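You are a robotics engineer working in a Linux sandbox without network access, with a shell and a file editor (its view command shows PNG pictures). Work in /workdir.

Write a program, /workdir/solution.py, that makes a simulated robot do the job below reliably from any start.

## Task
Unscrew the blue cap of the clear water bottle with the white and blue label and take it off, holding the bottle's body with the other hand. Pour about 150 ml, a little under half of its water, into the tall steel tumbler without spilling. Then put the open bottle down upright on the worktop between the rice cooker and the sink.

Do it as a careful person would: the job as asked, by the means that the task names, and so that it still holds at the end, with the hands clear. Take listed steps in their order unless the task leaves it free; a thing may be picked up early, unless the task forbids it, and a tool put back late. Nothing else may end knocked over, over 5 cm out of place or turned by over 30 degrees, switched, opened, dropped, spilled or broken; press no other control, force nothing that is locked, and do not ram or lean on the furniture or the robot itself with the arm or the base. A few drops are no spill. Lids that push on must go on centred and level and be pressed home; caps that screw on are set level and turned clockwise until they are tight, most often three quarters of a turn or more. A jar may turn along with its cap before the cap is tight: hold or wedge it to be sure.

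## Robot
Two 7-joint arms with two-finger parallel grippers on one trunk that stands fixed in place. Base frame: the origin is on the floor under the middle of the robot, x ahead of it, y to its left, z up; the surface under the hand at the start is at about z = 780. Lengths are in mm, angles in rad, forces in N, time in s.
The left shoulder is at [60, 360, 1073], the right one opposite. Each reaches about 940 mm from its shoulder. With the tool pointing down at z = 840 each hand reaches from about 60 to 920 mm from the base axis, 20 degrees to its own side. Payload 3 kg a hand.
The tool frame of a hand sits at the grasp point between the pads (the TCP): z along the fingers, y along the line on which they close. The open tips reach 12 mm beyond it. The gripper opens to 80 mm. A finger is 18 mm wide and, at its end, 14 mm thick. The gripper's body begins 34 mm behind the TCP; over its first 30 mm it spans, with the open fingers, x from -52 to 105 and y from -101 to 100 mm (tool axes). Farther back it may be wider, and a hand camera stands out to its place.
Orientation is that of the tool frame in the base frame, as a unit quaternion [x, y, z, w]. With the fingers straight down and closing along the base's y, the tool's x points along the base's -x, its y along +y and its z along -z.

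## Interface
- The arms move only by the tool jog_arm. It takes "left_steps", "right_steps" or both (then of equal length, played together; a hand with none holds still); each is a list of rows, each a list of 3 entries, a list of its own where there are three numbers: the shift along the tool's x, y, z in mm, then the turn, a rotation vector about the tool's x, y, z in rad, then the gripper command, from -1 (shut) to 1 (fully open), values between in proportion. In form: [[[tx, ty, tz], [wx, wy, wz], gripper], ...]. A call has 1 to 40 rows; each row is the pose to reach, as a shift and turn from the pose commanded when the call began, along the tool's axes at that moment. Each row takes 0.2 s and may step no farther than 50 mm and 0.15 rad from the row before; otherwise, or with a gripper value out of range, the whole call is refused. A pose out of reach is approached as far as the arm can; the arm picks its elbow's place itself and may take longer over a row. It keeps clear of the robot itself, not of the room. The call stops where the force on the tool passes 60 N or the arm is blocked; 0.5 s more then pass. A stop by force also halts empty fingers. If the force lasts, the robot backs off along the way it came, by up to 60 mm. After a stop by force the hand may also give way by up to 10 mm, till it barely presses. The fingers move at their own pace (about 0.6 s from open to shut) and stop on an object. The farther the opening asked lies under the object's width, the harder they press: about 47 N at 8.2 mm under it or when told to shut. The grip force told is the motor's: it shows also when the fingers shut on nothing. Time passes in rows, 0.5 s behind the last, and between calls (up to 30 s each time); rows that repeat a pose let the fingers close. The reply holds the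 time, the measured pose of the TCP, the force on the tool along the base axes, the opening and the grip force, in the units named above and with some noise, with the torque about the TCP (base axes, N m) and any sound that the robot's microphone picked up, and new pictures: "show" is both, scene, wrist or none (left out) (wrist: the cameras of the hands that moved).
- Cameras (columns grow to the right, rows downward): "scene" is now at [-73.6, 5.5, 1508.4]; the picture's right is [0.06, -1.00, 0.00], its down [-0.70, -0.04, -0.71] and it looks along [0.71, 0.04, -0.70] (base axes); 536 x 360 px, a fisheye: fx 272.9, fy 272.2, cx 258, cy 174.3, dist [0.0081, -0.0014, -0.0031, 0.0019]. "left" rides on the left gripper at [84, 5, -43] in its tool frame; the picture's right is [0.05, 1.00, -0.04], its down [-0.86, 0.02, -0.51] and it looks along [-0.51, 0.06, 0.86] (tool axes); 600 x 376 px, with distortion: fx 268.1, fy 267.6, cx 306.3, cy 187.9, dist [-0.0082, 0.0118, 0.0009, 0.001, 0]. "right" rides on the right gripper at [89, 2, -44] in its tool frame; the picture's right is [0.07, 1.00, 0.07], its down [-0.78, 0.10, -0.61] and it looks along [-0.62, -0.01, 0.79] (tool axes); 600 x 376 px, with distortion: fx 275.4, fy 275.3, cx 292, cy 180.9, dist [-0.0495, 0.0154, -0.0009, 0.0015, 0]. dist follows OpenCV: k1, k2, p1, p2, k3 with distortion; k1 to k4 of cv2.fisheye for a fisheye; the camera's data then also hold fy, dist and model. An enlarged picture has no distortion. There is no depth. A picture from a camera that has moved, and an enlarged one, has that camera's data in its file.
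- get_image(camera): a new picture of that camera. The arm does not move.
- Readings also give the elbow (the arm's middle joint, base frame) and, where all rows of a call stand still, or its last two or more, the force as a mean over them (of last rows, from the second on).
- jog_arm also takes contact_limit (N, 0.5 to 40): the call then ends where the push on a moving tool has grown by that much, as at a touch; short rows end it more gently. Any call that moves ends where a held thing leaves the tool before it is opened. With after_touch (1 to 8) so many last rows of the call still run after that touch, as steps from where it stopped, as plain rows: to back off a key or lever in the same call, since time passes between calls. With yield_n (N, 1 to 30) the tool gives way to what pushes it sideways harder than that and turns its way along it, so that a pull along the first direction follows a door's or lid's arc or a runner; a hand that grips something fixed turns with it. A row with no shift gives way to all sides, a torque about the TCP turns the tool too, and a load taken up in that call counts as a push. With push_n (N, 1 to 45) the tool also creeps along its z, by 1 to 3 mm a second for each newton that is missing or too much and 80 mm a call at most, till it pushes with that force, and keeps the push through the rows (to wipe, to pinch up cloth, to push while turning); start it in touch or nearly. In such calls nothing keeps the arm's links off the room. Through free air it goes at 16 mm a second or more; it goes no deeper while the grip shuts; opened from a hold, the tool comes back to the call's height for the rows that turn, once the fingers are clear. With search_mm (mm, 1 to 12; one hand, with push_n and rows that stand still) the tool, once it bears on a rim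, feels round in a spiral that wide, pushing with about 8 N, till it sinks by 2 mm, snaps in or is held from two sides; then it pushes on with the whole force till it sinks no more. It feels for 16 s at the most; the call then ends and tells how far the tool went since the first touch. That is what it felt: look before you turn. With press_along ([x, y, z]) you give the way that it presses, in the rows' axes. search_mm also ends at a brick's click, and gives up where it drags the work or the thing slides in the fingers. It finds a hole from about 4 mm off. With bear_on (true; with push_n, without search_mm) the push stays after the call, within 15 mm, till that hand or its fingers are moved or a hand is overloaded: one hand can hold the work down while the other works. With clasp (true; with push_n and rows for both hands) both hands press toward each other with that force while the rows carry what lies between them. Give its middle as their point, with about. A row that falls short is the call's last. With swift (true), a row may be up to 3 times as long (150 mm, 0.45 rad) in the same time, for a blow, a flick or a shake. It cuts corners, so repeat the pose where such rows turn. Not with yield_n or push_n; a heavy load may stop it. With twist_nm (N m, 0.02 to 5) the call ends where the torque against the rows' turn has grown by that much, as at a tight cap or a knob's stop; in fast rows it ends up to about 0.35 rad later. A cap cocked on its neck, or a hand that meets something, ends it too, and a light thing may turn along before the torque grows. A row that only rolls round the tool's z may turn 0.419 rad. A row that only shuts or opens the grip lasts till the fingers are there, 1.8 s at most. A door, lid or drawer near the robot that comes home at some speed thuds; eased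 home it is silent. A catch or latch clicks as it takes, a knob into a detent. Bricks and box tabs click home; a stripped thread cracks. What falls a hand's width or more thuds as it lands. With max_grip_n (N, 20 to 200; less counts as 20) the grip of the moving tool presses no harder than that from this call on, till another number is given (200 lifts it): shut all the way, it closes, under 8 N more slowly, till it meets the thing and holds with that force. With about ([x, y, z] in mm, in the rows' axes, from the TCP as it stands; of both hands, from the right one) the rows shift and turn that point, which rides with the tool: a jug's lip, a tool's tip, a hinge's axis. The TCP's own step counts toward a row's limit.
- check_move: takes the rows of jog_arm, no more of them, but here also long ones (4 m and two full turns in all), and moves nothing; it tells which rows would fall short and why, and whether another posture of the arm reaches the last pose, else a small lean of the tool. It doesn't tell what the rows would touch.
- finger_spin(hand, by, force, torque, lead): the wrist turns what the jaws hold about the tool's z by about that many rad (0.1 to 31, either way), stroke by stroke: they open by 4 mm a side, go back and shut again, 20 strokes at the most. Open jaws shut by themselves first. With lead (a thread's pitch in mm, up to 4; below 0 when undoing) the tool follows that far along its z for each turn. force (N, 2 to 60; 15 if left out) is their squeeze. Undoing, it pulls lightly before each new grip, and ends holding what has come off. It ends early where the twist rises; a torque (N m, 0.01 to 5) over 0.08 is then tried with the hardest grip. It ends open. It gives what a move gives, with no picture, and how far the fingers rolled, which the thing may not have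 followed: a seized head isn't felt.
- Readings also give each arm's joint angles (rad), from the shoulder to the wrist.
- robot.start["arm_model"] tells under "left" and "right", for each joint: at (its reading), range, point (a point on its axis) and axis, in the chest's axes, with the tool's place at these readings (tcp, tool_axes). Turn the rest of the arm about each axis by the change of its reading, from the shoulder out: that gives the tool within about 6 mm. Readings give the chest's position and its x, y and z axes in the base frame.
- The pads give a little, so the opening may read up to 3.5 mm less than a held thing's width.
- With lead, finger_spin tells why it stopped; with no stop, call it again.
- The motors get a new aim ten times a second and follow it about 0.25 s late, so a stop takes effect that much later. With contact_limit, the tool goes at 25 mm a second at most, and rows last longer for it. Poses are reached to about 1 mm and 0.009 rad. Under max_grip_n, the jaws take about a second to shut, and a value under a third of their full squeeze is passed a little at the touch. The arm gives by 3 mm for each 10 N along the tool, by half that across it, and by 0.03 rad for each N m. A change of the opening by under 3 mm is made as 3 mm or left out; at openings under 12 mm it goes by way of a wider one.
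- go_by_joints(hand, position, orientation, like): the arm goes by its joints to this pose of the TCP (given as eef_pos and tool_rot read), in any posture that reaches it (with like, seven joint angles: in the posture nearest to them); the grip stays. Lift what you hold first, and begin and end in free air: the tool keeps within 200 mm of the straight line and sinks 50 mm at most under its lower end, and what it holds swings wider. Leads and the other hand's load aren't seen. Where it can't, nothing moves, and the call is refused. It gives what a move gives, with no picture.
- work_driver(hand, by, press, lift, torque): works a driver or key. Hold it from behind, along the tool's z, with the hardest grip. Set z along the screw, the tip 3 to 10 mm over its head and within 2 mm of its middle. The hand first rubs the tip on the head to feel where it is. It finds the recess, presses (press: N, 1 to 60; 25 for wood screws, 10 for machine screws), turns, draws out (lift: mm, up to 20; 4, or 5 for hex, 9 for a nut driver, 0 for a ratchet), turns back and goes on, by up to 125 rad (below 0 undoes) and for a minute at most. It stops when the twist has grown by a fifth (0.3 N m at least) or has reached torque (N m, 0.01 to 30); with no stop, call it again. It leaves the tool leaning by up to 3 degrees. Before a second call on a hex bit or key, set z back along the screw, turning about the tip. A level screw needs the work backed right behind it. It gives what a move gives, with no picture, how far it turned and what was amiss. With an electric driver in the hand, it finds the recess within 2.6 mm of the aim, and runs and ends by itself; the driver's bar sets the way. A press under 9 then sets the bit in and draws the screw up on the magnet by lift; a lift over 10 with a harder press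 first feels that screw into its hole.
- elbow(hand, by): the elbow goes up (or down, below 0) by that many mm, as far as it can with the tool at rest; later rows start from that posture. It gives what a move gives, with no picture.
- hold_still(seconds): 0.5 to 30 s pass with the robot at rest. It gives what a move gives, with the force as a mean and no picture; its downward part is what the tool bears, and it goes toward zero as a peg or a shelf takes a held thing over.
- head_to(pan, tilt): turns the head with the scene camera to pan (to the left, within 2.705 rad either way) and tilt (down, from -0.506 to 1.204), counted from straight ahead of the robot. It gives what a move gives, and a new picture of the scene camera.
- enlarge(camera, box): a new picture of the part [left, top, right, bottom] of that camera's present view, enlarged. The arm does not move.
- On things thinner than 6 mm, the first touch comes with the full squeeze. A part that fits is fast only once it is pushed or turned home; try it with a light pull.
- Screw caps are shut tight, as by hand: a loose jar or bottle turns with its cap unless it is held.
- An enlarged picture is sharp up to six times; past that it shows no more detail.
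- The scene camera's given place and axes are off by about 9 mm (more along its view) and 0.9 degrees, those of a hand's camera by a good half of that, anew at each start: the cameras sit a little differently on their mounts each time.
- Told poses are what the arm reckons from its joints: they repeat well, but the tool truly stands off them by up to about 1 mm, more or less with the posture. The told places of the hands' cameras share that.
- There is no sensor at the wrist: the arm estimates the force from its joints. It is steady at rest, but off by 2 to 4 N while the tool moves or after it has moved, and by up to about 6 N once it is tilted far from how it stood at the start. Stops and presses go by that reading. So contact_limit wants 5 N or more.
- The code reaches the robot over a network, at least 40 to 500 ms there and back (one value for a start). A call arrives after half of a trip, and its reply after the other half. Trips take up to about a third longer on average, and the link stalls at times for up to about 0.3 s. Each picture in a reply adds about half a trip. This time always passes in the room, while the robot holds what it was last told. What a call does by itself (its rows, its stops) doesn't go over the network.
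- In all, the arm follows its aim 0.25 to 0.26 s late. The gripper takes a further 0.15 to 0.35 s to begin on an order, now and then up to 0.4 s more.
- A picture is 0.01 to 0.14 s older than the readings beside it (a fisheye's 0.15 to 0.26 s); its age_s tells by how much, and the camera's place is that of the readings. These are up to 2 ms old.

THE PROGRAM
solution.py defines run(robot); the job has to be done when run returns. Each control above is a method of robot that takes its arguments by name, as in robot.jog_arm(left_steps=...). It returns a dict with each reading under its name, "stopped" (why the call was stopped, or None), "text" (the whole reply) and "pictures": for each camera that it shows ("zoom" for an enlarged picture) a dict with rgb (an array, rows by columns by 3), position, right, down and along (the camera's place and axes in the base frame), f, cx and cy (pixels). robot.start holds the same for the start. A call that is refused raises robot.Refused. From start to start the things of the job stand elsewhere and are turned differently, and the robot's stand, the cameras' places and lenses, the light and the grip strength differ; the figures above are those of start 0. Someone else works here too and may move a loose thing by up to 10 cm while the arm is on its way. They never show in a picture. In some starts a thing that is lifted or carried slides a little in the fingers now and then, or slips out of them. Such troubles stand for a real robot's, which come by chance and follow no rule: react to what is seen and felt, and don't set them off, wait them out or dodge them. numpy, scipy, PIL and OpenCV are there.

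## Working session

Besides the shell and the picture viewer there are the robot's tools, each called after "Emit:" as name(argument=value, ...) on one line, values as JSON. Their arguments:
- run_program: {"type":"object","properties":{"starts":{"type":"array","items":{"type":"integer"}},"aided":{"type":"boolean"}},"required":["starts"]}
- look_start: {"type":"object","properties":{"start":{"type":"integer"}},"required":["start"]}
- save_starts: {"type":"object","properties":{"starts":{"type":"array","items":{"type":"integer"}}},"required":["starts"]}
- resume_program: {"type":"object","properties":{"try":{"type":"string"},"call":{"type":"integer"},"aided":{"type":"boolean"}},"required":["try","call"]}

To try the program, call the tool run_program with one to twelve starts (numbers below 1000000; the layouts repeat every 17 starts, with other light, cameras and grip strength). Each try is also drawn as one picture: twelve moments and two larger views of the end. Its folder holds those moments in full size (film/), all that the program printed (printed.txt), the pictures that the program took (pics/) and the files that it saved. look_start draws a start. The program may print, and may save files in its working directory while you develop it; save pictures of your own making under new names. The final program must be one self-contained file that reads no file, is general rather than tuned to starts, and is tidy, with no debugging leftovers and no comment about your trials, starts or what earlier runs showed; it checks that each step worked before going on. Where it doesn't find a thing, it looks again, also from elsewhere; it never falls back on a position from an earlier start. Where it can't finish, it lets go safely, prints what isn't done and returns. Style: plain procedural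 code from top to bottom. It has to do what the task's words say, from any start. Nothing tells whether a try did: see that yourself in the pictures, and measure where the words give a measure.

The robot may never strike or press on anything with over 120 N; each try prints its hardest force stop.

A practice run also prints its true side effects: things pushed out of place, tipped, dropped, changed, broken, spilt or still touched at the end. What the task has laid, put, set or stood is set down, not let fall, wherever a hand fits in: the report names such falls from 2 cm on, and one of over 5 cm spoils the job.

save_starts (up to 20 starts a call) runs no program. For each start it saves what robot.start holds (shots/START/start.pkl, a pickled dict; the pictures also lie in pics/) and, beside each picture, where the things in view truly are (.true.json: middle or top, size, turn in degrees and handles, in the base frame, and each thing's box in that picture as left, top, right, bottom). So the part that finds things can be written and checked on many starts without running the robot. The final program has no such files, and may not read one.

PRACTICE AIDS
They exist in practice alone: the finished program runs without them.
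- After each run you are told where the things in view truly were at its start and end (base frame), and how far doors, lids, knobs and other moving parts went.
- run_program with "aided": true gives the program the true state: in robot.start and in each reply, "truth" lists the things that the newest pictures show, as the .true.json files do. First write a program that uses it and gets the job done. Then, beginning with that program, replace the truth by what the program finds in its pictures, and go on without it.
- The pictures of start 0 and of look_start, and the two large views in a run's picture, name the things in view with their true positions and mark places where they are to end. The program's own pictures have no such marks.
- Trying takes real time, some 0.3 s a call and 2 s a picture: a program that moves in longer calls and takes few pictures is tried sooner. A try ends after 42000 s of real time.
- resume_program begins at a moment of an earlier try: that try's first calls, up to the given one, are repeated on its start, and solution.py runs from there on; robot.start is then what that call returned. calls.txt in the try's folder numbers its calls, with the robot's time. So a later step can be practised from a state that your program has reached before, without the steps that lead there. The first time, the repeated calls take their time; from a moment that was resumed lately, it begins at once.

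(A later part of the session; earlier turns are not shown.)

```bash
cd /workdir; ls; ls dev src keep runs; cat src/a_head.py; cat src/b_vision.py
```

```text
dev
frames.py
keep
pics
runs
shots
solution.py
src
start0
summ.py
dev:
common.py
exp1.py
exp2.py
exp3.py
flow.py
kin.py
lev0.py
lib0.py
mont.py
ortho.py
pol.py
prof.py
reach1.py
reach2.py
st.py
t_coarse.py

keep:
006_start0
007_start0

runs:
003_start0
004_start0
005_start0
006_start0
007_start0

src:
a_head.py
b_vision.py
"""Unscrew the water bottle, pour about 150 ml into the steel tumbler and stand the bottle down.

One hand (the holder) grips the bottle's body from the side. The other (the helper) takes the cap
off, sets it down and then watches the tumbler. Lengths are in mm, volumes in ml.
"""
import cv2
import numpy as np
from scipy.ndimage import gaussian_filter1d, map_coordinates
from scipy.optimize import brentq, least_squares, minimize
from scipy.spatial.transform import Rotation

# The bottle, with heights counted from its foot: (height, outer radius), and what sits on it.
BOTTLE = np.array([(0, 25), (5, 29.5), (12, 31), (138, 31), (148, 29.5), (157, 25.5), (167, 21.3),
                   (176, 17.2), (183, 13.5), (208, 13.5)])
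MOUTH, NECK_R, WALL = 208.0, 13.5, 1.0
CAP_TOP, CAP_H = 212.0, 16.0
RIM, RIM_R = 190.0, 49.0

# Outlines as circles (radius, height above the thing's top).
OUTLINES = {"cap": [(15.8, 0), (16.4, -1), (16.4, -16), (16.2, -19), (16.2, -21)],
            "tumbler": [(46.3, 0)]}

POUR_ML = 150.0
WORKTOP_GUESS = 780.0
GRIP_HEIGHT = 80.0
ROW_S = 0.2
UP = np.array([0.0, 0.0, 1.0])
OUTWARD = {"left": 1, "right": -1}

# What the filter estimates: how each camera sits off its told place, and the tops of the two things.
SLOT = {"scene": slice(0, 6), "left": slice(6, 12), "right": slice(12, 18),
        "cap": slice(18, 21), "tumbler": slice(21, 24)}


class Failed(Exception):
    """A step could not be done."""


# ---------------------------------------------------------------- geometry

def level_dir(angle):
    return np.array([np.cos(angle), np.sin(angle), 0.0])


def bearing(vector):
    return np.arctan2(vector[1], vector[0])


def turn(rotvec):
    return Rotation.from_rotvec(rotvec).as_matrix()


def rotvec(matrix):
    return Rotation.from_matrix(matrix).as_rotvec()


def skew(v):
    return np.array([[0, -v[2], v[1]], [v[2], 0, -v[0]], [-v[1], v[0], 0]])


def at_height(point, z):
    return np.array([point[0], point[1], z])


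def apart(a, b):
    """Distance as seen from above."""
    return np.linalg.norm((a - b)[..., :2], axis=-1)


def grid(*axes):
    return np.stack(np.meshgrid(*axes, indexing="ij"), -1).reshape(-1, len(axes)).astype(float)


def sideways(heading):
    """Tool axes with the fingers level along the heading and the camera on top."""
    z = level_dir(heading)
    return np.stack([UP, np.cross(z, UP), z], 1)


def downward(heading):
    """Tool axes with the fingers down and the camera looking toward the heading."""
    x = -level_dir(heading)
    return np.stack([x, np.cross(-UP, x), -UP], 1)


def tipped(heading, angle):
    """The turn that tips what is upright toward the heading."""
    return turn(np.cross(UP, level_dir(heading)) * angle)


# ---------------------------------------------------------------- pictures

def camera_axes(pic):
    return np.stack([pic["right"], pic["down"], pic["along"]], 1)


def with_pose(pic, position, axes):
    return dict(pic, position=position, right=axes[:, 0], down=axes[:, 1], along=axes[:, 2])


def project(pic, points):
    x, y, z = np.moveaxis((points - pic["position"]) @ camera_axes(pic), -1, 0)
    k = pic.get("dist")
    if pic.get("model") == "fisheye":
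        r = np.hypot(x, y) + 1e-9
        angle = np.arctan2(r, z)
        gain = angle * np.polyval([k[3], k[2], k[1], k[0], 1], angle ** 2) / r
        a, b = x * gain, y * gain
    else:
        a, b = x / np.maximum(z, 1e-3), y / np.maximum(z, 1e-3)
        if k is not None:
            a, b = np.clip(a, -3, 3), np.clip(b, -3, 3)
            r2 = np.minimum(a * a + b * b, 2.5)
            gain = np.polyval([k[4], k[1], k[0], 1], r2)
            a, b = (a * gain + 2 * k[2] * a * b + k[3] * (r2 + 2 * a * a),
                    b * gain + 2 * k[3] * a * b + k[2] * (r2 + 2 * b * b))
    return np.stack([pic["cx"] + pic["f"] * a, pic["cy"] + pic.get("fy", pic["f"]) * b], -1)


def sample(image, uv):
    """Values at pixel places, NaN outside the picture."""
    return map_coordinates(image, [uv[..., 1], uv[..., 0]], order=1, cval=np.nan)


def shades(pic):
    """Lightness and a few hues, with the picture's pale parts taken as white."""
    rgb = cv2.GaussianBlur(np.asarray(pic["rgb"], np.float32), (0, 0), 0.6)
    flat = rgb[::3, ::3].reshape(-1, 3)
    paleness = flat.min(1)
    white = np.median(flat[paleness >= np.percentile(paleness, 65)], axis=0)
    r, g, b = np.moveaxis(rgb / np.maximum(white, 1), -1, 0)
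    return {"light": (r + g + b) / 3,
            "blue": (b - r) / (b + r + 0.12),
            "wood": (r - g) / (r + g + 0.12),
            "green": (g - np.maximum(b, 0.9 * r)) / (g + b + 0.12)}


def probe(pic, image, places, offsets):
    """Values round each place, at offsets (to the side, toward the camera, up)."""
    toward = (pic["position"] - places) * [1, 1, 0]
    toward /= np.linalg.norm(toward, axis=1, keepdims=True) + 1e-9
    frames = np.stack([np.cross(UP, toward), toward, np.broadcast_to(UP, toward.shape)], 1)
    return sample(image, project(pic, places[:, None] + np.array(offsets, float) @ frames))


def likeness(pic, thing, tops, whole=False):
    """How well the picture shows the thing with its top at each place; whole: label and all."""
    shade = shades(pic)
    if thing == "cap":
        inner = probe(pic, shade["blue"], tops, [(0, 0, -8), (9, 0, -8), (-9, 0, -8), (0, -8, -3), (0, 8, -13)])
        outer = probe(pic, shade["blue"], tops, [(25, 0, -8), (-25, 0, -8), (0, -23, 9), (18, -18, 5), (-18, -18, 5)])
        score = (inner.min(1) + inner.mean(1)) / 2 - np.maximum(outer.max(1), 0)
        if whole:
            band = probe(pic, shade["blue"], tops, [(0, 31, 44), (18, 25, 44), (-18, 25, 44)])
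            label = probe(pic, shade["blue"], tops, [(0, 31, 100), (18, 25, 100), (-18, 25, 100)])
            score = np.minimum(score, 2.5 * (band.mean(1) - label.mean(1)))
    else:
        inner = probe(pic, shade["light"], tops, [(0, 0, 0), (36, 0, 0), (-36, 0, 0), (0, 32, 0), (0, -32, 0),
                                                  (25, 23, 0), (-25, 23, 0), (25, -23, 0), (-25, -23, 0)])
        outer = probe(pic, shade["light"], tops, [(60, 0, 0), (-60, 0, 0), (0, -62, 3), (44, -44, 2), (-44, -44, 2)])
        body = probe(pic, shade["light"], tops, [(0, 49, -16), (30, 39, -18), (-30, 39, -18), (0, 48, -60),
                                                 (25, 40, -90), (-25, 40, -90), (0, 37, -150)])
        dark = np.sort(inner, 1)[:, -3:].mean(1)
        around = np.minimum(np.median(outer, 1), body.min(1))
        score = (around - dark) / (around + dark + 0.2) - 1.5 * np.maximum(np.sort(body, 1)[:, -2] - 0.85, 0)
    return np.nan_to_num(score, nan=-1)


def spot(pic, thing, near, reach, whole=False):
    """The likeliest places of the thing's top within reach of a point at its height, best first."""
    steps = np.arange(-reach, reach + 1, 3 if reach < 300 else 6)
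    tops = near + grid(steps, steps, [0])
    tops = tops[np.isfinite(sample(np.zeros(pic["rgb"].shape[:2]), project(pic, tops)))]
    if not len(tops):
        return []
    score = likeness(pic, thing, tops, whole)
    found = []
    while len(found) < 3 and score.max() > (0.2 if thing == "cap" else 0.1):
        found.append(tops[score.argmax()])
        score[apart(tops, found[-1]) < 70] = -1
    return found


def fit_outline(pic, thing, top):
    """The top's place at which the thing's outline lies on the picture's edges, or None."""
    shade = shades(pic)
    image = np.maximum(shade["blue"], 0) if thing == "cap" else -0.5 * np.log(shade["light"] + 0.15)
    angles = np.linspace(0, 2 * np.pi, 72, endpoint=False)
    model = np.array([r * level_dir(a) + z * UP for r, z in OUTLINES[thing] for a in angles])
    for window in (9, 4, 1.5):
        px = pic["f"] / ((top - pic["position"]) @ pic["along"])
        uv = project(pic, top + model)
        hull = cv2.convexHull(uv.astype(np.float32), returnPoints=False)[:, 0]
        uv = uv[hull]
        normal = (np.roll(uv, -1, 0) - np.roll(uv, 1, 0))[:, ::-1] * [1, -1]
        normal /= np.linalg.norm(normal, axis=1, keepdims=True) + 1e-9
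        normal *= np.sign(((uv - uv.mean(0)) * normal).sum(1, keepdims=True))
        steps = np.arange(-window * px - 2, window * px + 2, 0.25)
        across = sample(image, uv[:, None] + steps[:, None] * normal[:, None])
        fall = np.nan_to_num(-gaussian_filter1d(across, 5, axis=1, order=1, mode="nearest"))
        edge = uv + steps[fall.argmax(1), None] * normal
        clear = fall.max(1) > 0.004

        def miss(place):
            return ((project(pic, place + model[hull]) - edge) * normal).sum(1)[clear] / px

        if clear.mean() < 0.7:
            return None
        top = least_squares(miss, top, loss="cauchy", f_scale=window / 8).x
    return top if (np.abs(miss(top)) < 0.5 + 0.6 / px).sum() > 0.72 * len(hull) else None


def front_edge(pic, foot):
    """The worktop's frame, from the top of the wooden doors under its slab.

    Its origin is on the front edge next to the bottle's foot, x toward the wall, y to the left.
    """
    wood = np.clip(shades(pic)["wood"] / 0.2, 0, 1)
    along = np.arange(-400, 401, 20)
    best = (0, 0, 0)
    for headings in (np.arange(-90, 91, 2.0), np.arange(-2, 2.1, 0.25)):
        for heading in np.radians(headings) + best[1]:
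            depths = np.arange(-420, 11, 3)
            points = foot + grid(depths, along, [-45]) @ turn(UP * heading).T
            rows = np.nan_to_num(sample(wood, project(pic, points))).reshape(len(depths), -1).mean(1)
            step = -gaussian_filter1d(rows, 3, order=1, mode="nearest") * 7.5
            best = max(best, (step.max(), heading, depths[step.argmax()]))
    if best[0] < 0.25:
        return None
    return foot + level_dir(best[1]) * best[2], turn(UP * best[1])


def sink_middle(pic, edge):
    """Where along the front edge the dark basin lies, or None."""
    origin, axes = edge
    along, depths = np.arange(-1200, 1201, 10), np.arange(190, 441, 25)
    light = sample(shades(pic)["light"], project(pic, origin + grid(depths, along, [0]) @ axes.T))
    dark = (np.nan_to_num(light, nan=1) < 0.62).reshape(len(depths), -1).mean(0)
    score = np.convolve(dark, np.r_[[-1 / 8] * 4, 0, [1 / 37] * 37, 0, [-1 / 8] * 4], "same")
    return along[score.argmax()] if score.max() > 0.5 else None


def cooker_middle(pic, edge, sink):
    """Where along the front edge the rice cooker's green label lies, or None."""
    origin, axes = edge
    places = grid(np.arange(0, 351, 10), -np.sign(sink) * np.arange(250, 1301, 10), [95])
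    shade = shades(pic)
    points = origin + places @ axes.T
    label = probe(pic, shade["green"], points, grid([-14, 0, 14], [0], [-9, 9]))
    around = probe(pic, shade["green"], points, [(75, 0, 0), (-75, 0, 0), (0, 0, 70), (0, 0, -70)])
    score = np.nan_to_num(label.mean(1) - np.nan_to_num(around).max(1), nan=-1)
    return places[score.argmax(), 1] if score.max() > 0.1 else None
```

```bash
cd /workdir; cat dev/common.py dev/kin.py dev/lib0.py dev/t_coarse.py
```

```text
import pickle, json, numpy as np, cv2
def load(i):
    s=pickle.load(open(f'/workdir/shots/{i}/start.pkl','rb'))
    t={}
    for c in ['scene','left','right']:
        for th in json.load(open(f'/workdir/shots/{i}/pics/000_{c}.true.json'))['things']: t[th['name']]=th
    return s,t
def loadpic(path):
    p=json.load(open(path+'.json'))
    for k in ['position','right','down','along','dist']:
        if k in p: p[k]=np.array(p[k],float)
    p['rgb']=cv2.imread(path+'.png')[:,:,::-1].copy()
    return p
def project(p,X):
    d=np.asarray(X,float)-p['position']; x,y,z=d@p['right'],d@p['down'],d@p['along']
    k=p.get('dist'); fy=p.get('fy',p['f'])
    if p.get('model')=='fisheye':
        r=np.hypot(x,y)+1e-9; th=np.arctan2(r,z); t2=th*th
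        s=th*(1+t2*(k[0]+t2*(k[1]+t2*(k[2]+t2*k[3]))))/r
        a,b=x*s,y*s
    else:
        z=np.maximum(z,1e-3); a,b=x/z,y/z
        if k is not None:
            r2=np.minimum(a*a+b*b,4); g=1+r2*(k[0]+r2*(k[1]+r2*k[4]))
            a,b=a*g+2*k[2]*a*b+k[3]*(r2+2*a*a), b*g+k[2]*(r2+2*b*b)+2*k[3]*a*b
    return np.stack([p['cx']+p['f']*a,p['cy']+fy*b],-1)
def wframe(t):
    w=t['back worktop']; a=np.radians(w['yaw']+90)
    return np.array(w['top'],float),np.array([[np.cos(a),-np.sin(a),0],[np.sin(a),np.cos(a),0],[0,0,1]])
import numpy as np
from scipy.spatial.transform import Rotation as Rot
def make_arm(start,hand):
    m=start['arm_model'][hand]
    c=np.array(start['chest position']); A=np.array(start['chest axes']).T
    ax=np.array(m['axis'])@A.T; ax/=np.linalg.norm(ax,axis=1)[:,None]
    return dict(at=np.array(m['at']),lo=np.array(m['range'])[:,0],hi=np.array(m['range'])[:,1],
        point=np.array(m['point'])@A.T+c,axis=ax,tcp=A@m['tcp']+c,R=Rot.from_matrix(A@np.array(m['tool_axes']).T).as_matrix())
def skew(a): return np.array([[0,-a[2],a[1]],[a[2],0,-a[0]],[-a[1],a[0],0]])
def fk(arm,q):
    """q (n,7) -> tcp (n,3), R (n,3,3), points (n,7,3), axes (n,7,3)"""
    q=np.atleast_2d(q); n=len(q)
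    R=np.tile(np.eye(3),(n,1,1)); t=np.zeros((n,3)); P=np.empty((n,7,3)); A=np.empty((n,7,3))
    for j in range(7):
        P[:,j]=R@arm['point'][j]+t; A[:,j]=R@arm['axis'][j]
        K=skew(arm['axis'][j]); d=(q[:,j]-arm['at'][j])[:,None,None]
        R=R@(np.eye(3)+np.sin(d)*K+(1-np.cos(d))*(K@K))
        t=P[:,j]-R@arm['point'][j]
    return R@arm['tcp']+t,R@arm['R'],P,A
def ik(arm,q,p,R,iters=40,pull=0.02):
    q=np.array(q,float); mid=(arm['lo']+arm['hi'])/2; half=(arm['hi']-arm['lo'])/2
    for k in range(iters):
        x,M,P,A=fk(arm,q)
        e=np.hstack([(p-x)/300,Rot.from_matrix(R@M.transpose(0,2,1)).as_rotvec()])
        J=np.concatenate([np.cross(A,x[:,None]-P)/300,A],2).transpose(0,2,1)
        Ji=J.transpose(0,2,1)@np.linalg.inv(J@J.transpose(0,2,1)+2e-3*np.eye(6))
        g=-((q-mid)/half)**5*(pull*20 if k<iters-4 else 0)
        dq=(Ji@e[...,None])[...,0]+g-(Ji@(J@g[...,None]))[...,0]
        dq*=np.minimum(1,0.4/(np.abs(dq).max(1,keepdims=True)+1e-9))
        q=np.clip(q+dq,arm['lo'],arm['hi'])
    x,M,P,A=fk(arm,q)
    err=np.linalg.norm(p-x,axis=1)+300*Rot.from_matrix(R@M.transpose(0,2,1)).magnitude()
    return q,err
def side(psi):
    z=np.array([np.cos(psi),np.sin(psi),0]); x=np.array([0,0,1.]); return np.stack([x,np.cross(z,x),z],1)
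def margin(arm,q): return np.minimum(q-arm['lo'],arm['hi']-q).min(1)
import numpy as np, cv2
from scipy.spatial.transform import Rotation as Rot
np.set_printoptions(precision=2,suppress=True,linewidth=200)
UP=np.array([0,0,1.])
NOW={}
def call(robot,name,**a):
    r=getattr(robot,name)(**a)
    if 'left_eef_pos' in r: NOW.update(r)
    extra=[l for l in r['text'].split('\n') if not l.startswith(('left_','right_','chest','head pan','time','truth','left joints','right joints','taken')) and 'times; it has' not in l]
    if r['stopped'] or extra: print('   [%s] t=%s'%(name,r.get('time')),r['stopped'],extra)
    return r
def pose(h): return np.array(NOW[h+'_eef_pos']),Rot.from_quat(NOW[h+'_tool_rot']).as_matrix()
def rows_for(h,poses,grip):
    p0,R0=pose(h)
    return [[(R0.T@(p-p0)).tolist(),Rot.from_matrix(R0.T@R).as_rotvec().tolist(),grip] for p,R in poses]
def glide(robot,h,poses,grip,step=30,turn=0.1,**k):
    p0,R0=pose(h); out=[]
    for p,R in poses:
        w=Rot.from_matrix(R@R0.T).as_rotvec()
        n=int(np.ceil(max(np.linalg.norm(p-p0)/step,np.linalg.norm(w)/turn,1e-6)))
        out+=[(p0+(p-p0)*s,Rot.from_rotvec(w*s).as_matrix()@R0) for s in np.arange(1,n+1)/n]
        p0,R0=p,R
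    for i in range(0,len(out),38):
        r=call(robot,'jog_arm',**{h+'_steps':rows_for(h,out[i:i+38],grip)},**k)
        if r['stopped']: break
    p,R=pose(h)
    print(h,'at',p,'err',p-poses[-1][0],'%.3f'%Rot.from_matrix(R@poses[-1][1].T).magnitude(),'q',NOW[h+'_joint angles'],'F',NOW[h+'_contact_force'],'w',NOW[h+'_grip_width'],NOW[h+'_gripper_force'])
    return r
def side(psi):
    z=np.array([np.cos(psi),np.sin(psi),0]); return np.stack([UP,np.cross(z,UP),z],1)
def down(psi):
    x=-np.array([np.cos(psi),np.sin(psi),0]); return np.stack([x,np.cross(-UP,x),-UP],1)
def quat(R): return Rot.from_matrix(R).as_quat().tolist()
def project(p,X):
    d=np.asarray(X,float)-p['position']; x,y,z=d@p['right'],d@p['down'],d@p['along']
    k=p.get('dist'); fy=p.get('fy',p['f'])
    if p.get('model')=='fisheye':
        r=np.hypot(x,y)+1e-9; th=np.arctan2(r,z); t2=th*th
        s=th*(1+t2*(k[0]+t2*(k[1]+t2*(k[2]+t2*k[3]))))/r
        a,b=x*s,y*s
    else:
        z=np.maximum(z,1e-3); a,b=x/z,y/z
        if k is not None:
            r2=np.minimum(a*a+b*b,4); g=1+r2*(k[0]+r2*(k[1]+r2*k[4]))
            a,b=a*g+2*k[2]*a*b+k[3]*(r2+2*a*a), b*g+k[2]*(r2+2*b*b)+2*k[3]*a*b
    return np.stack([p['cx']+p['f']*a,p['cy']+fy*b],-1)
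MOUNT={}
def cam_now(robot,c):
    if c=='scene': return MOUNT['scene']
    m=MOUNT[c]; p,R=pose(c); out=dict(m)
    out['position']=p+R@m['position']
    for k in ('right','down','along'): out[k]=R@m[k]
    return out
def init(robot,start=None):
    s=start or robot.start
    NOW.update(s)
    MOUNT['scene']=s['pictures']['scene']
    for c in ('left','right'):
        m=dict(s['pictures'][c]); p,R=pose(c)
        m['position']=R.T@(m['position']-p)
        for k in ('right','down','along'): m[k]=R.T@m[k]
        MOUNT[c]=m
    NOW.update(robot.start)
def zoom(robot,c,X,rad):
    cam=cam_now(robot,c); u,v=project(cam,X); h=cam['f']*rad/np.linalg.norm(X-cam['position'])
    H,W=cam['rgb'].shape[:2]
    box=[int(np.clip(u-h,0,W-8)),int(np.clip(v-h,0,H-8)),int(np.clip(u+h,8,W)),int(np.clip(v+h,8,H))]
    return call(robot,'enlarge',camera=c,box=box)['pictures']['zoom']
def weigh(robot,h,tag,sec=2):
    r=call(robot,'hold_still',seconds=sec); print('WEIGH',tag,r[h+'_mean force'],r[h+'_moment'],'t',r['time']); return np.array(r[h+'_mean force'])
def truth(n): 
    for t in NOW['truth']:
        if t['name']==n: return t
def gocam(robot,h,X,cam_pos,like=None,roll=0):
    pass
import sys,os,time; sys.path.insert(0,'/workdir/dev')
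from common import load,wframe
exec(open('/workdir/src/a_head.py').read()+open('/workdir/src/b_vision.py').read())
np.set_printoptions(precision=0,suppress=True)
for i in sorted(int(x) for x in os.listdir('shots')):
    s,t=load(i); o,R=wframe(t); p=s['pictures']['scene']; t0=time.time()
    B=np.array(t['water bottle']['centre'])+UP*108; U=np.array(t['steel tumbler']['centre'])+UP*95
    c=spot(p,'cap',np.array([600,0,992.]),950,True)
    if not c: print(i,'NO CAP'); continue
    u=spot(p,'tumbler',c[0]-22*UP,650)
    e=front_edge(p,c[0]-212*UP)
    line=f"{i:2d} cap {[(int(apart(x,B)),round(float(likeness(p,'cap',x[None],True)[0]),2)) for x in c]} tum {[(int(apart(x,U)),round(float(likeness(p,'tumbler',x[None])[0]),2)) for x in u]}"
    if e is not None:
        w=R.T@(e[0]-o); k=sink_middle(p,e)
        line+=' edge %.0f yaw %.1f sink %s'%(w[0],np.degrees(bearing(R.T@e[1][:,0])),None if k is None else round(k+w[1]))
        if k is not None: line+=' cooker %s'%[None if (x:=cooker_middle(s['pictures'][cam],e,k)) is None else round(x+w[1]) for cam in ('scene','left','right')]
    for cam in ('left','right'):
        q=s['pictures'][cam]
        line+=' |'+cam[0]+' '+str([int(apart(x,B)) for x in spot(q,'cap',B,150)])+str([int(apart(x,U)) for x in spot(q,'tumbler',U,150)])
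    print(line,'%.1fs'%(time.time()-t0))
```

```bash
cd /workdir; cat dev/exp1.py dev/exp2.py dev/exp3.py dev/flow.py dev/lev0.py dev/mont.py
```

```text
def run(robot):
    init(robot)
    b=np.array(truth('water bottle')['centre']); tz=truth('water bottle')['foot_top_z'][0]
    psi=np.radians(8); R=side(psi); z=R[:,2]
    g=np.array([b[0],b[1],tz+80])-2*z
    r=call(robot,'go_by_joints',hand='left',position=(g-130*z+UP*230).tolist(),orientation=quat(R),like=[1.1,0.9,-0.4,1.5,-1.9,1.0,-0.4])
    print(r['text'])
    call(robot,'get_image',camera='scene')
    glide(robot,'left',[(g-130*z+UP*140,R)],1,show='wrist')
    zoom(robot,'left',b+UP*40,90)
    glide(robot,'left',[(g-130*z+UP*60,R)],1,show='wrist')
    zoom(robot,'left',b+UP*20,60)
    glide(robot,'left',[(g-130*z,R)],1,show='wrist')
    weigh(robot,'left','empty pre')
    glide(robot,'left',[(g,R)],1,step=15,show='both')
    weigh(robot,'left','empty at')
    print(truth('water bottle'))
    r=call(robot,'jog_arm',left_steps=[[[0,0,0],[0,0,0],-1]]*2,max_grip_n=30,show='wrist'); print(NOW['left_grip_width'],NOW['left_gripper_force'])
    weigh(robot,'left','gripped')
    for k in range(2):
        glide(robot,'left',[(g+UP*30,R)],-1,step=10)
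        weigh(robot,'left','up 30')
        weigh(robot,'left','up 30 again')
        glide(robot,'left',[(g+UP*10,R)],-1,step=10)
        weigh(robot,'left','down to 10')
    glide(robot,'left',[(g,R)],-1,step=5)
    weigh(robot,'left','on table')
    top=np.array([b[0],b[1],tz+212]); D=down(np.radians(20))
    glide(robot,'right',[(top+UP*120,D)],1,show='both')
    glide(robot,'right',[(top+UP*30,D)],1,show='wrist')
    zoom(robot,'right',top,30)
    glide(robot,'right',[(top-UP*1,D)],0.3,step=10,show='both')
    print(truth('water bottle'),truth('water bottle cap'))
    r=call(robot,'finger_spin',hand='right',by=-12,force=25,torque=2.0,lead=-3); print(r['text'])
    r=call(robot,'get_image',camera='right'); print(truth('water bottle'),truth('water bottle cap'))
    zoom(robot,'scene',top-UP*60,150)
import pickle, os
def pour_pose(u,rim,psi,phi,deg,L=128):
    d=np.array([np.cos(phi),np.sin(phi),0]); ax=np.cross([0,0,1],d)
    T=Rot.from_rotvec(ax*np.radians(deg)).as_matrix(); R=T@side(psi)
    back=np.interp(deg,[0,30,60,75,90],[125,70,15,10,10]); h=np.interp(deg,[0,30,60,75,90],[70,70,55,35,28])
    lip=np.array([u[0],u[1],rim+h])-d*back
    mouth=lip-T@d*13
    return mouth-R[:,0]*L-2*R[:,2],R
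def look_pose(h,cam_pos,X,psi):
    m=MOUNT[h]; a=X-cam_pos; a/=np.linalg.norm(a)
    r=np.cross(UP,a); r/=np.linalg.norm(r); d=np.cross(a,r)
    C=np.stack([r,d,a],1); M=np.stack([m['right'],m['down'],m['along']],1)
    R=Rot.from_matrix(C@M.T).as_matrix()
    return cam_pos-R@m['position'],R
def run(robot):
    print(os.getcwd())
    init(robot,pickle.load(open('/workdir/shots/0/start.pkl','rb')))
    call(robot,'hold_still',seconds=0.5)
    tz=780; u=np.array([877,-27,970.])
    p,R=pose('right')
    glide(robot,'right',[(p+UP*50,R)],-1,step=15,show='wrist')
    c=np.array([587,-315,tz+15.])
    q7=NOW['right_joint angles'][6]
    glide(robot,'right',[(p+UP*50,R@Rot.from_rotvec([0,0,-q7*s]).as_matrix()) for s in (0.5,1)],-1,turn=0.14)
    D=down(np.radians(0))
    glide(robot,'right',[(np.array([c[0],c[1],p[2]+50]),D),(c+UP*30,D)],-1)
    glide(robot,'right',[(c-UP*8,D)],-1,step=4,contact_limit=6,show='wrist')
    p,R=pose('right')
    glide(robot,'right',[(p,R)],0.4)
    glide(robot,'right',[(p+UP*100,R)],0.4,show='wrist')
    print(truth('water bottle cap'))
    lp=look_pose('right',np.array([700,-250,1130.]),u+UP*20+np.array([-40,30,0]),0)
    glide(robot,'right',[(p+UP*300,R),lp],1,show='wrist')
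    p,R=pose('left')
    psi=np.radians(20); phi=np.radians(-50)
    p0,R0=pour_pose(u,970,psi,phi,0)
    glide(robot,'left',[(p+UP*50,R),p0*[1,1,0]+UP*(p[2]+50)] and [(p+UP*50,R),(p0,R0)],-1,step=20,show='both')
    weigh(robot,'left','upright')
    glide(robot,'left',[pour_pose(u,970,psi,phi,d) for d in range(5,61,5)],-1,show='both')
    call(robot,'get_image',camera='right')
    for d in [66,70,73,76,78,80,82,84,86]:
        r=glide(robot,'left',[pour_pose(u,970,psi,phi,d)],-1,show='none')
        p,R=pose('left'); print('TILT',d,'%.2f'%np.degrees(np.arccos(R[2,0])),r['time'])
        for k in range(2): weigh(robot,'left',d,0.5)
        zoom(robot,'right',p+R[:,0]*50,150)
        call(robot,'get_image',camera='left')
        for k in range(4): weigh(robot,'left',d,1)
        print(truth('water bottle'))
    glide(robot,'left',[pour_pose(u,970,psi,phi,d) for d in range(80,-1,-5)],-1,show='both')
    weigh(robot,'left','upright')
    p,R=pose('left'); zoom(robot,'right',p+R[:,0]*20,150); zoom(robot,'right',u,70)
import pickle, os
PROF=np.array([(0,31),(138,31),(148,29.5),(157,25.5),(167,21.3),(176,17.2),(183,13.5),(189,13.5),(190,16.5),(194,16.5),(195,13.5),(208,13.5)])
def lip_height(deg,back,gap):
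    th=np.radians(deg); s=np.arange(0,208,1.); r=np.interp(208-s,*PROF.T)-13.5
    x=-back-s*np.sin(th)+r*np.cos(th); z=-s*np.cos(th)-r*np.sin(th)
    dx=np.maximum(-49-x,0); ok=dx<gap
    return (np.sqrt(gap**2-dx[ok]**2)-z[ok]).max() if ok.any() else 0
def pour_pose(u,rim,psi,phi,deg,L=128):
    d=np.array([np.cos(phi),np.sin(phi),0]); ax=np.cross([0,0,1],d)
    T=Rot.from_rotvec(ax*np.radians(deg)).as_matrix(); R=T@side(psi)
    back=np.interp(deg,[0,30,60,70,90],[125,70,20,16,16])
    h=np.interp(deg,[0,30,60],[70,70,50]) if deg<=60 else lip_height(deg,back,np.interp(deg,[60,75],[15,5]))
    lip=np.array([u[0],u[1],rim+h])-d*back
    mouth=lip-T@d*13.5
    return mouth-R[:,0]*L-2*R[:,2],R
def run(robot):
    init(robot,pickle.load(open('/workdir/shots/0/start.pkl','rb')))
    call(robot,'hold_still',seconds=0.5)
    tz=780; u=np.array([877,-27,970.])
    psi=np.radians(20); phi=np.radians(-50)
    P=lambda d:pour_pose(u,970,psi,phi,d)
    print([round(lip_height(d,16,5),1) for d in (70,75,80,85)])
    glide(robot,'left',[P(d) for d in (64,68,71,73,75)],-1)
    glide(robot,'left',[P(d) for d in np.arange(75.4,86.5,0.4)],-1)
    p,R=pose('left'); print('TILT %.2f'%np.degrees(np.arccos(R[2,0])),NOW['time'])
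    for k in range(3):
        zoom(robot,'right',u,60)
        weigh(robot,'left',0,0.5)
    for k in range(3): weigh(robot,'left',0,0.5)
    glide(robot,'left',[P(d) for d in (85,83,80,77,74,71,68,64,60)],-1)
    glide(robot,'left',[P(d) for d in range(55,-1,-5)],-1,show='wrist')
    p,R=pose('left'); zoom(robot,'right',p+R[:,0]*20,150); zoom(robot,'right',u,70); zoom(robot,'right',u-UP*190,250)
import numpy as np, re
from scipy.optimize import least_squares
from scipy.interpolate import RegularGridInterpolator
PROF=np.array([(0,25),(5,29.5),(12,31),(138,31),(148,29.5),(157,25.5),(167,21.3),(176,17.2),(183,13.5),(208,13.5)])
Z=np.arange(1.5,208,1.); R=np.interp(Z,*PROF.T)-1
def vol(deg,head):
    th=np.radians(deg); y=-R[-1]+(np.asarray(head)[...,None]+(208-Z)*np.cos(th))/np.sin(th)
    c=np.clip(y/R,-1,1); return (R*R*(np.pi-np.arccos(c)+c*np.sqrt(1-c*c))).sum(-1)/1000
def upright(level): return np.interp(level,Z+.5,np.cumsum(np.pi*R*R))/1000
DEG=np.arange(55,100,.5); VS=np.arange(60,440,2.); HS=np.arange(-60,40,.5)
TAB=np.array([np.interp(VS,vol(d,HS),HS) for d in DEG])
def head(d,V):
    i=min(max((d-DEG[0])/.5,0),len(DEG)-1.001); j=min(max((V-VS[0])/2,0),len(VS)-1.001); a,b=int(i),int(j); i-=a; j-=b
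    return (TAB[a,b]*(1-j)+TAB[a,b+1]*j)*(1-i)+(TAB[a+1,b]*(1-j)+TAB[a+1,b+1]*j)*i
def sim(V,tt,dd,c,p,h0,doff,dt=.05):
    T=np.arange(tt[0],tt[-1],dt); D=np.interp(T,tt,dd)+doff; out=[]
    for d in D:
        V-=dt*c*max((head(d,V)-h0)/5,0)**p; out.append(V)
    return T,np.array(out)
def weighs(run):
    g=[]
    for l in open(f'/workdir/runs/{run}/printed.txt'):
        if l.startswith('TILT'): g.append([])
        m=re.match(r'WEIGH \d+ \[.*?, .*?, (.*?)\].* t (.*)',l)
        if m: g[-1].append((float(m[2]),float(m[1])))
    return [np.array(x) for x in g]
if __name__=='__main__':
    t6=[142.9,153.4,164.0,174.6,185.2,195.7]; d6=[75.93,78.29,79.65,82.42,83.69,86.22]
    tt=[140];dd=[73.3]
    for t,d in zip(t6,d6): tt+=[t-.55,t-.3]; dd+=[dd[-1],d]
    tt+=[205.65,206.25,207];dd+=[86.22,73,60]
    runs=[('006_start0',tt,dd,50.0),('007_start0',[112,112.85,118.45,127.15,127.35,127.55,127.75,128.15,129],[75,75,86.37,86.37,85,83,80,74,65],47.75)]
    for L0 in (124,128,132):
      def res(x,show=False):
        c,p,h0,doff,k=x; r=[]
        for run,tt,dd,dl in runs:
            T,V=sim(upright(L0),tt,dd,c,p,h0,doff)
            for w in weighs(run):
                if w[0,0]<tt[0]: continue
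                e=w[:,1]+k*.00981*np.interp(w[:,0]-.6,T,V); r+=list((e-e.mean())/.015)
            r.append((V[-1]-upright(L0-dl))/1.5)
            if show: print('   ',run,'model %.1f level %.1f'%(V[0]-V[-1],upright(L0)-upright(L0-dl)))
        return np.array(r+[doff/1.0])
      s=least_squares(res,[10,2,0,0,1],diff_step=1e-3,x_scale=[1,.1,.1,.1,.01]); 
      print(L0,upright(L0),s.x.round(2),np.sqrt(np.diag(np.linalg.inv(s.jac.T@s.jac))).round(2),np.sqrt(np.mean(s.fun**2))); res(s.x,True)
import sys; sys.path.insert(0,'/workdir/dev')
from common import *
from scipy.optimize import minimize
from scipy.ndimage import map_coordinates, gaussian_filter
def frame(p):
    f=p['along'].copy(); f[2]=0; f/=np.linalg.norm(f); return f,np.cross([0,0,1],f)
def circ(p,a,b,h,r,ang):
    f,l=frame(p); c=p['position']+a*f+b*l-np.array([0,0,h])
    return project(p,c+r*(np.cos(ang)[:,None]*f+np.sin(ang)[:,None]*l))
def samp(im,uv): return np.stack([map_coordinates(im[...,k],[uv[:,1],uv[:,0]],order=1,mode='nearest') for k in range(im.shape[2])],1)
out=[]
for name in ['006_start0/148_left','007_start0/073_left','006_start0/052_left']:
    p=loadpic('keep/'+name); im=gaussian_filter(p['rgb'].astype(float),(1,1,0)); vis=cv2.resize(p['rgb'][:,:,::-1],None,fx=3,fy=3,interpolation=cv2.INTER_CUBIC)
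    def draw(uv,c):
        for u,v in uv: cv2.circle(vis,(int(u*3+1.5),int(v*3+1.5)),2,c,-1)
    if '052' not in name:
        ang=np.radians(np.arange(-100,101,3.)); o=(im[...,0]-im[...,2])[...,None]
        best=min(((-samp(o,circ(p,a,b,h,31,ang)).mean(),a,b,h) for a in np.arange(40,52,1.) for b in np.arange(-2,12,1.) for h in np.arange(40,58,1.)))
        r=minimize(lambda x:-samp(o,circ(p,*x,31,ang)).mean(),best[1:],method='Nelder-Mead'); a,b,h=r.x; print(name,'orange',r.x,r.fun); draw(circ(p,*r.x,31,ang),(0,0,255))
        ang=np.radians(np.arange(-85,86,3.)); hs=np.arange(75,100,.25)
    else: ang=np.radians(np.arange(-120,121,3.)); hs=np.arange(30,50,.25)
    sc=lambda h,r:np.linalg.norm((samp(im,circ(p,a,b,h,r-.5,ang))-samp(im,circ(p,a,b,h,r+.5,ang))).mean(0))
    s,h,r=max((sc(h,r),h,r) for h in hs for r in np.arange(26,32,.2)); print('   water',s,h,r); draw(circ(p,a,b,h,r,ang),(0,255,0))
    out.append(vis[450:,250:1350])
cv2.imwrite('pics/m.png',np.vstack(out[::2]))
import sys,cv2,numpy as np
def mont(files,out,cols=3,W=600,H=376):
    ims=[]
    for f in files:
        im=cv2.imread(f) if isinstance(f,str) else f
        s=min(W/im.shape[1],H/im.shape[0]); im=cv2.resize(im,None,fx=s,fy=s,interpolation=cv2.INTER_AREA) if abs(s-1)>0.01 else im
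        c=np.zeros((H,W,3),np.uint8); c[:min(H,im.shape[0]),:min(W,im.shape[1])]=im[:H,:W]
        if isinstance(f,str): cv2.putText(c,'/'.join(f.split('/')[-3::2]),(3,14),0,.5,(0,0,255),1)
        ims.append(c)
    while len(ims)%cols: ims.append(np.zeros((H,W,3),np.uint8))
    cv2.imwrite(out,np.vstack([np.hstack(ims[i:i+cols]) for i in range(0,len(ims),cols)]))
if __name__=='__main__': mont(sys.argv[2:],'/workdir/pics/m.png',int(sys.argv[1]))
```

```bash
cd /workdir; python3 dev/mont.py 3 shots/0/pics/000_scene.png shots/1/pics/000_scene.png shots/2/pics/000_scene.png shots/3/pics/000_scene.png shots/20/pics/000_scene.png shots/39/pics/000_scene.png shots/0/pics/000_left.png shots/0/pics/000_right.png shots/1/pics/000_left.png; ls keep/006_start0 | head -100; ls keep/007_start0; ls runs/007_start0 runs/007_start0/film; cat runs/007_start0/calls.txt | head -80
```

```text
042_right.json
042_right.png
046_right.json
046_right.png
049_right.json
049_right.png
050_right.json
050_right.png
052_left.json
052_left.png
052_scene.json
052_scene.png
054_left.json
054_left.png
054_scene.json
054_scene.png
055_right.json
055_right.png
059_zoom.json
059_zoom.png
060_left.json
060_left.png
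070_zoom.json
070_zoom.png
071_left.json
071_left.png
080_zoom.json
080_zoom.png
081_left.json
081_left.png
091_zoom.json
091_zoom.png
092_left.json
092_left.png
101_zoom.json
101_zoom.png
102_left.json
102_left.png
111_zoom.json
111_zoom.png
112_left.json
112_left.png
121_zoom.json
121_zoom.png
122_left.json
122_left.png
131_zoom.json
131_zoom.png
132_left.json
132_left.png
141_zoom.json
141_zoom.png
142_left.json
142_left.png
148_left.json
148_left.png
148_scene.json
148_scene.png
150_zoom.json
150_zoom.png
151_zoom.json
151_zoom.png
057_left.json
057_left.png
057_scene.json
057_scene.png
062_zoom.json
062_zoom.png
064_zoom.json
064_zoom.png
066_zoom.json
066_zoom.png
073_left.json
073_left.png
075_zoom.json
075_zoom.png
076_zoom.json
076_zoom.png
077_zoom.json
077_zoom.png
runs/007_start0:
calls.txt
film
film.png
pics
printed.txt
solution.py

runs/007_start0/film:
00_53s.png
01_77s.png
02_86s.png
03_93s.png
04_100s.png
05_106s.png
06_106s.png
07_110s.png
08_119s.png
09_126s.png
10_132s.png
11_133s.png
1 3.2 s go_by_joints
2 3.4 s get_image
3 5.0 s jog_arm
4 5.2 s enlarge
5 6.6 s jog_arm
6 6.9 s enlarge
7 8.4 s jog_arm
8 11.2 s hold_still
9 13.7 s jog_arm
10 16.5 s hold_still
11 18.4 s jog_arm
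12 21.2 s hold_still
13 22.6 s jog_arm
14 25.3 s hold_still
15 28.1 s hold_still
16 29.3 s jog_arm
17 32.0 s hold_still
18 33.5 s jog_arm
19 36.2 s hold_still
20 38.9 s hold_still
21 40.0 s jog_arm
22 42.7 s hold_still
23 44.0 s jog_arm
24 46.7 s hold_still
25 49.3 s jog_arm
26 51.0 s jog_arm
27 51.2 s enlarge
28 52.8 s jog_arm
29 77.2 s finger_spin
30 78.4 s hold_still
31 79.9 s jog_arm
32 85.8 s jog_arm
33 89.9 s jog_arm
34 92.6 s jog_arm
35 94.0 s jog_arm
36 95.5 s jog_arm
37 100.0 s jog_arm
38 103.4 s jog_arm
39 106.3 s hold_still
40 109.5 s jog_arm
41 110.9 s hold_still
42 112.6 s jog_arm
43 118.8 s jog_arm
44 119.0 s enlarge
45 120.3 s hold_still
46 120.5 s enlarge
47 121.8 s hold_still
48 121.9 s enlarge
49 123.2 s hold_still
50 124.4 s hold_still
51 125.6 s hold_still
52 126.8 s hold_still
53 129.3 s jog_arm
54 132.3 s jog_arm
55 132.6 s enlarge
56 132.8 s enlarge
57 133.1 s enlarge
```

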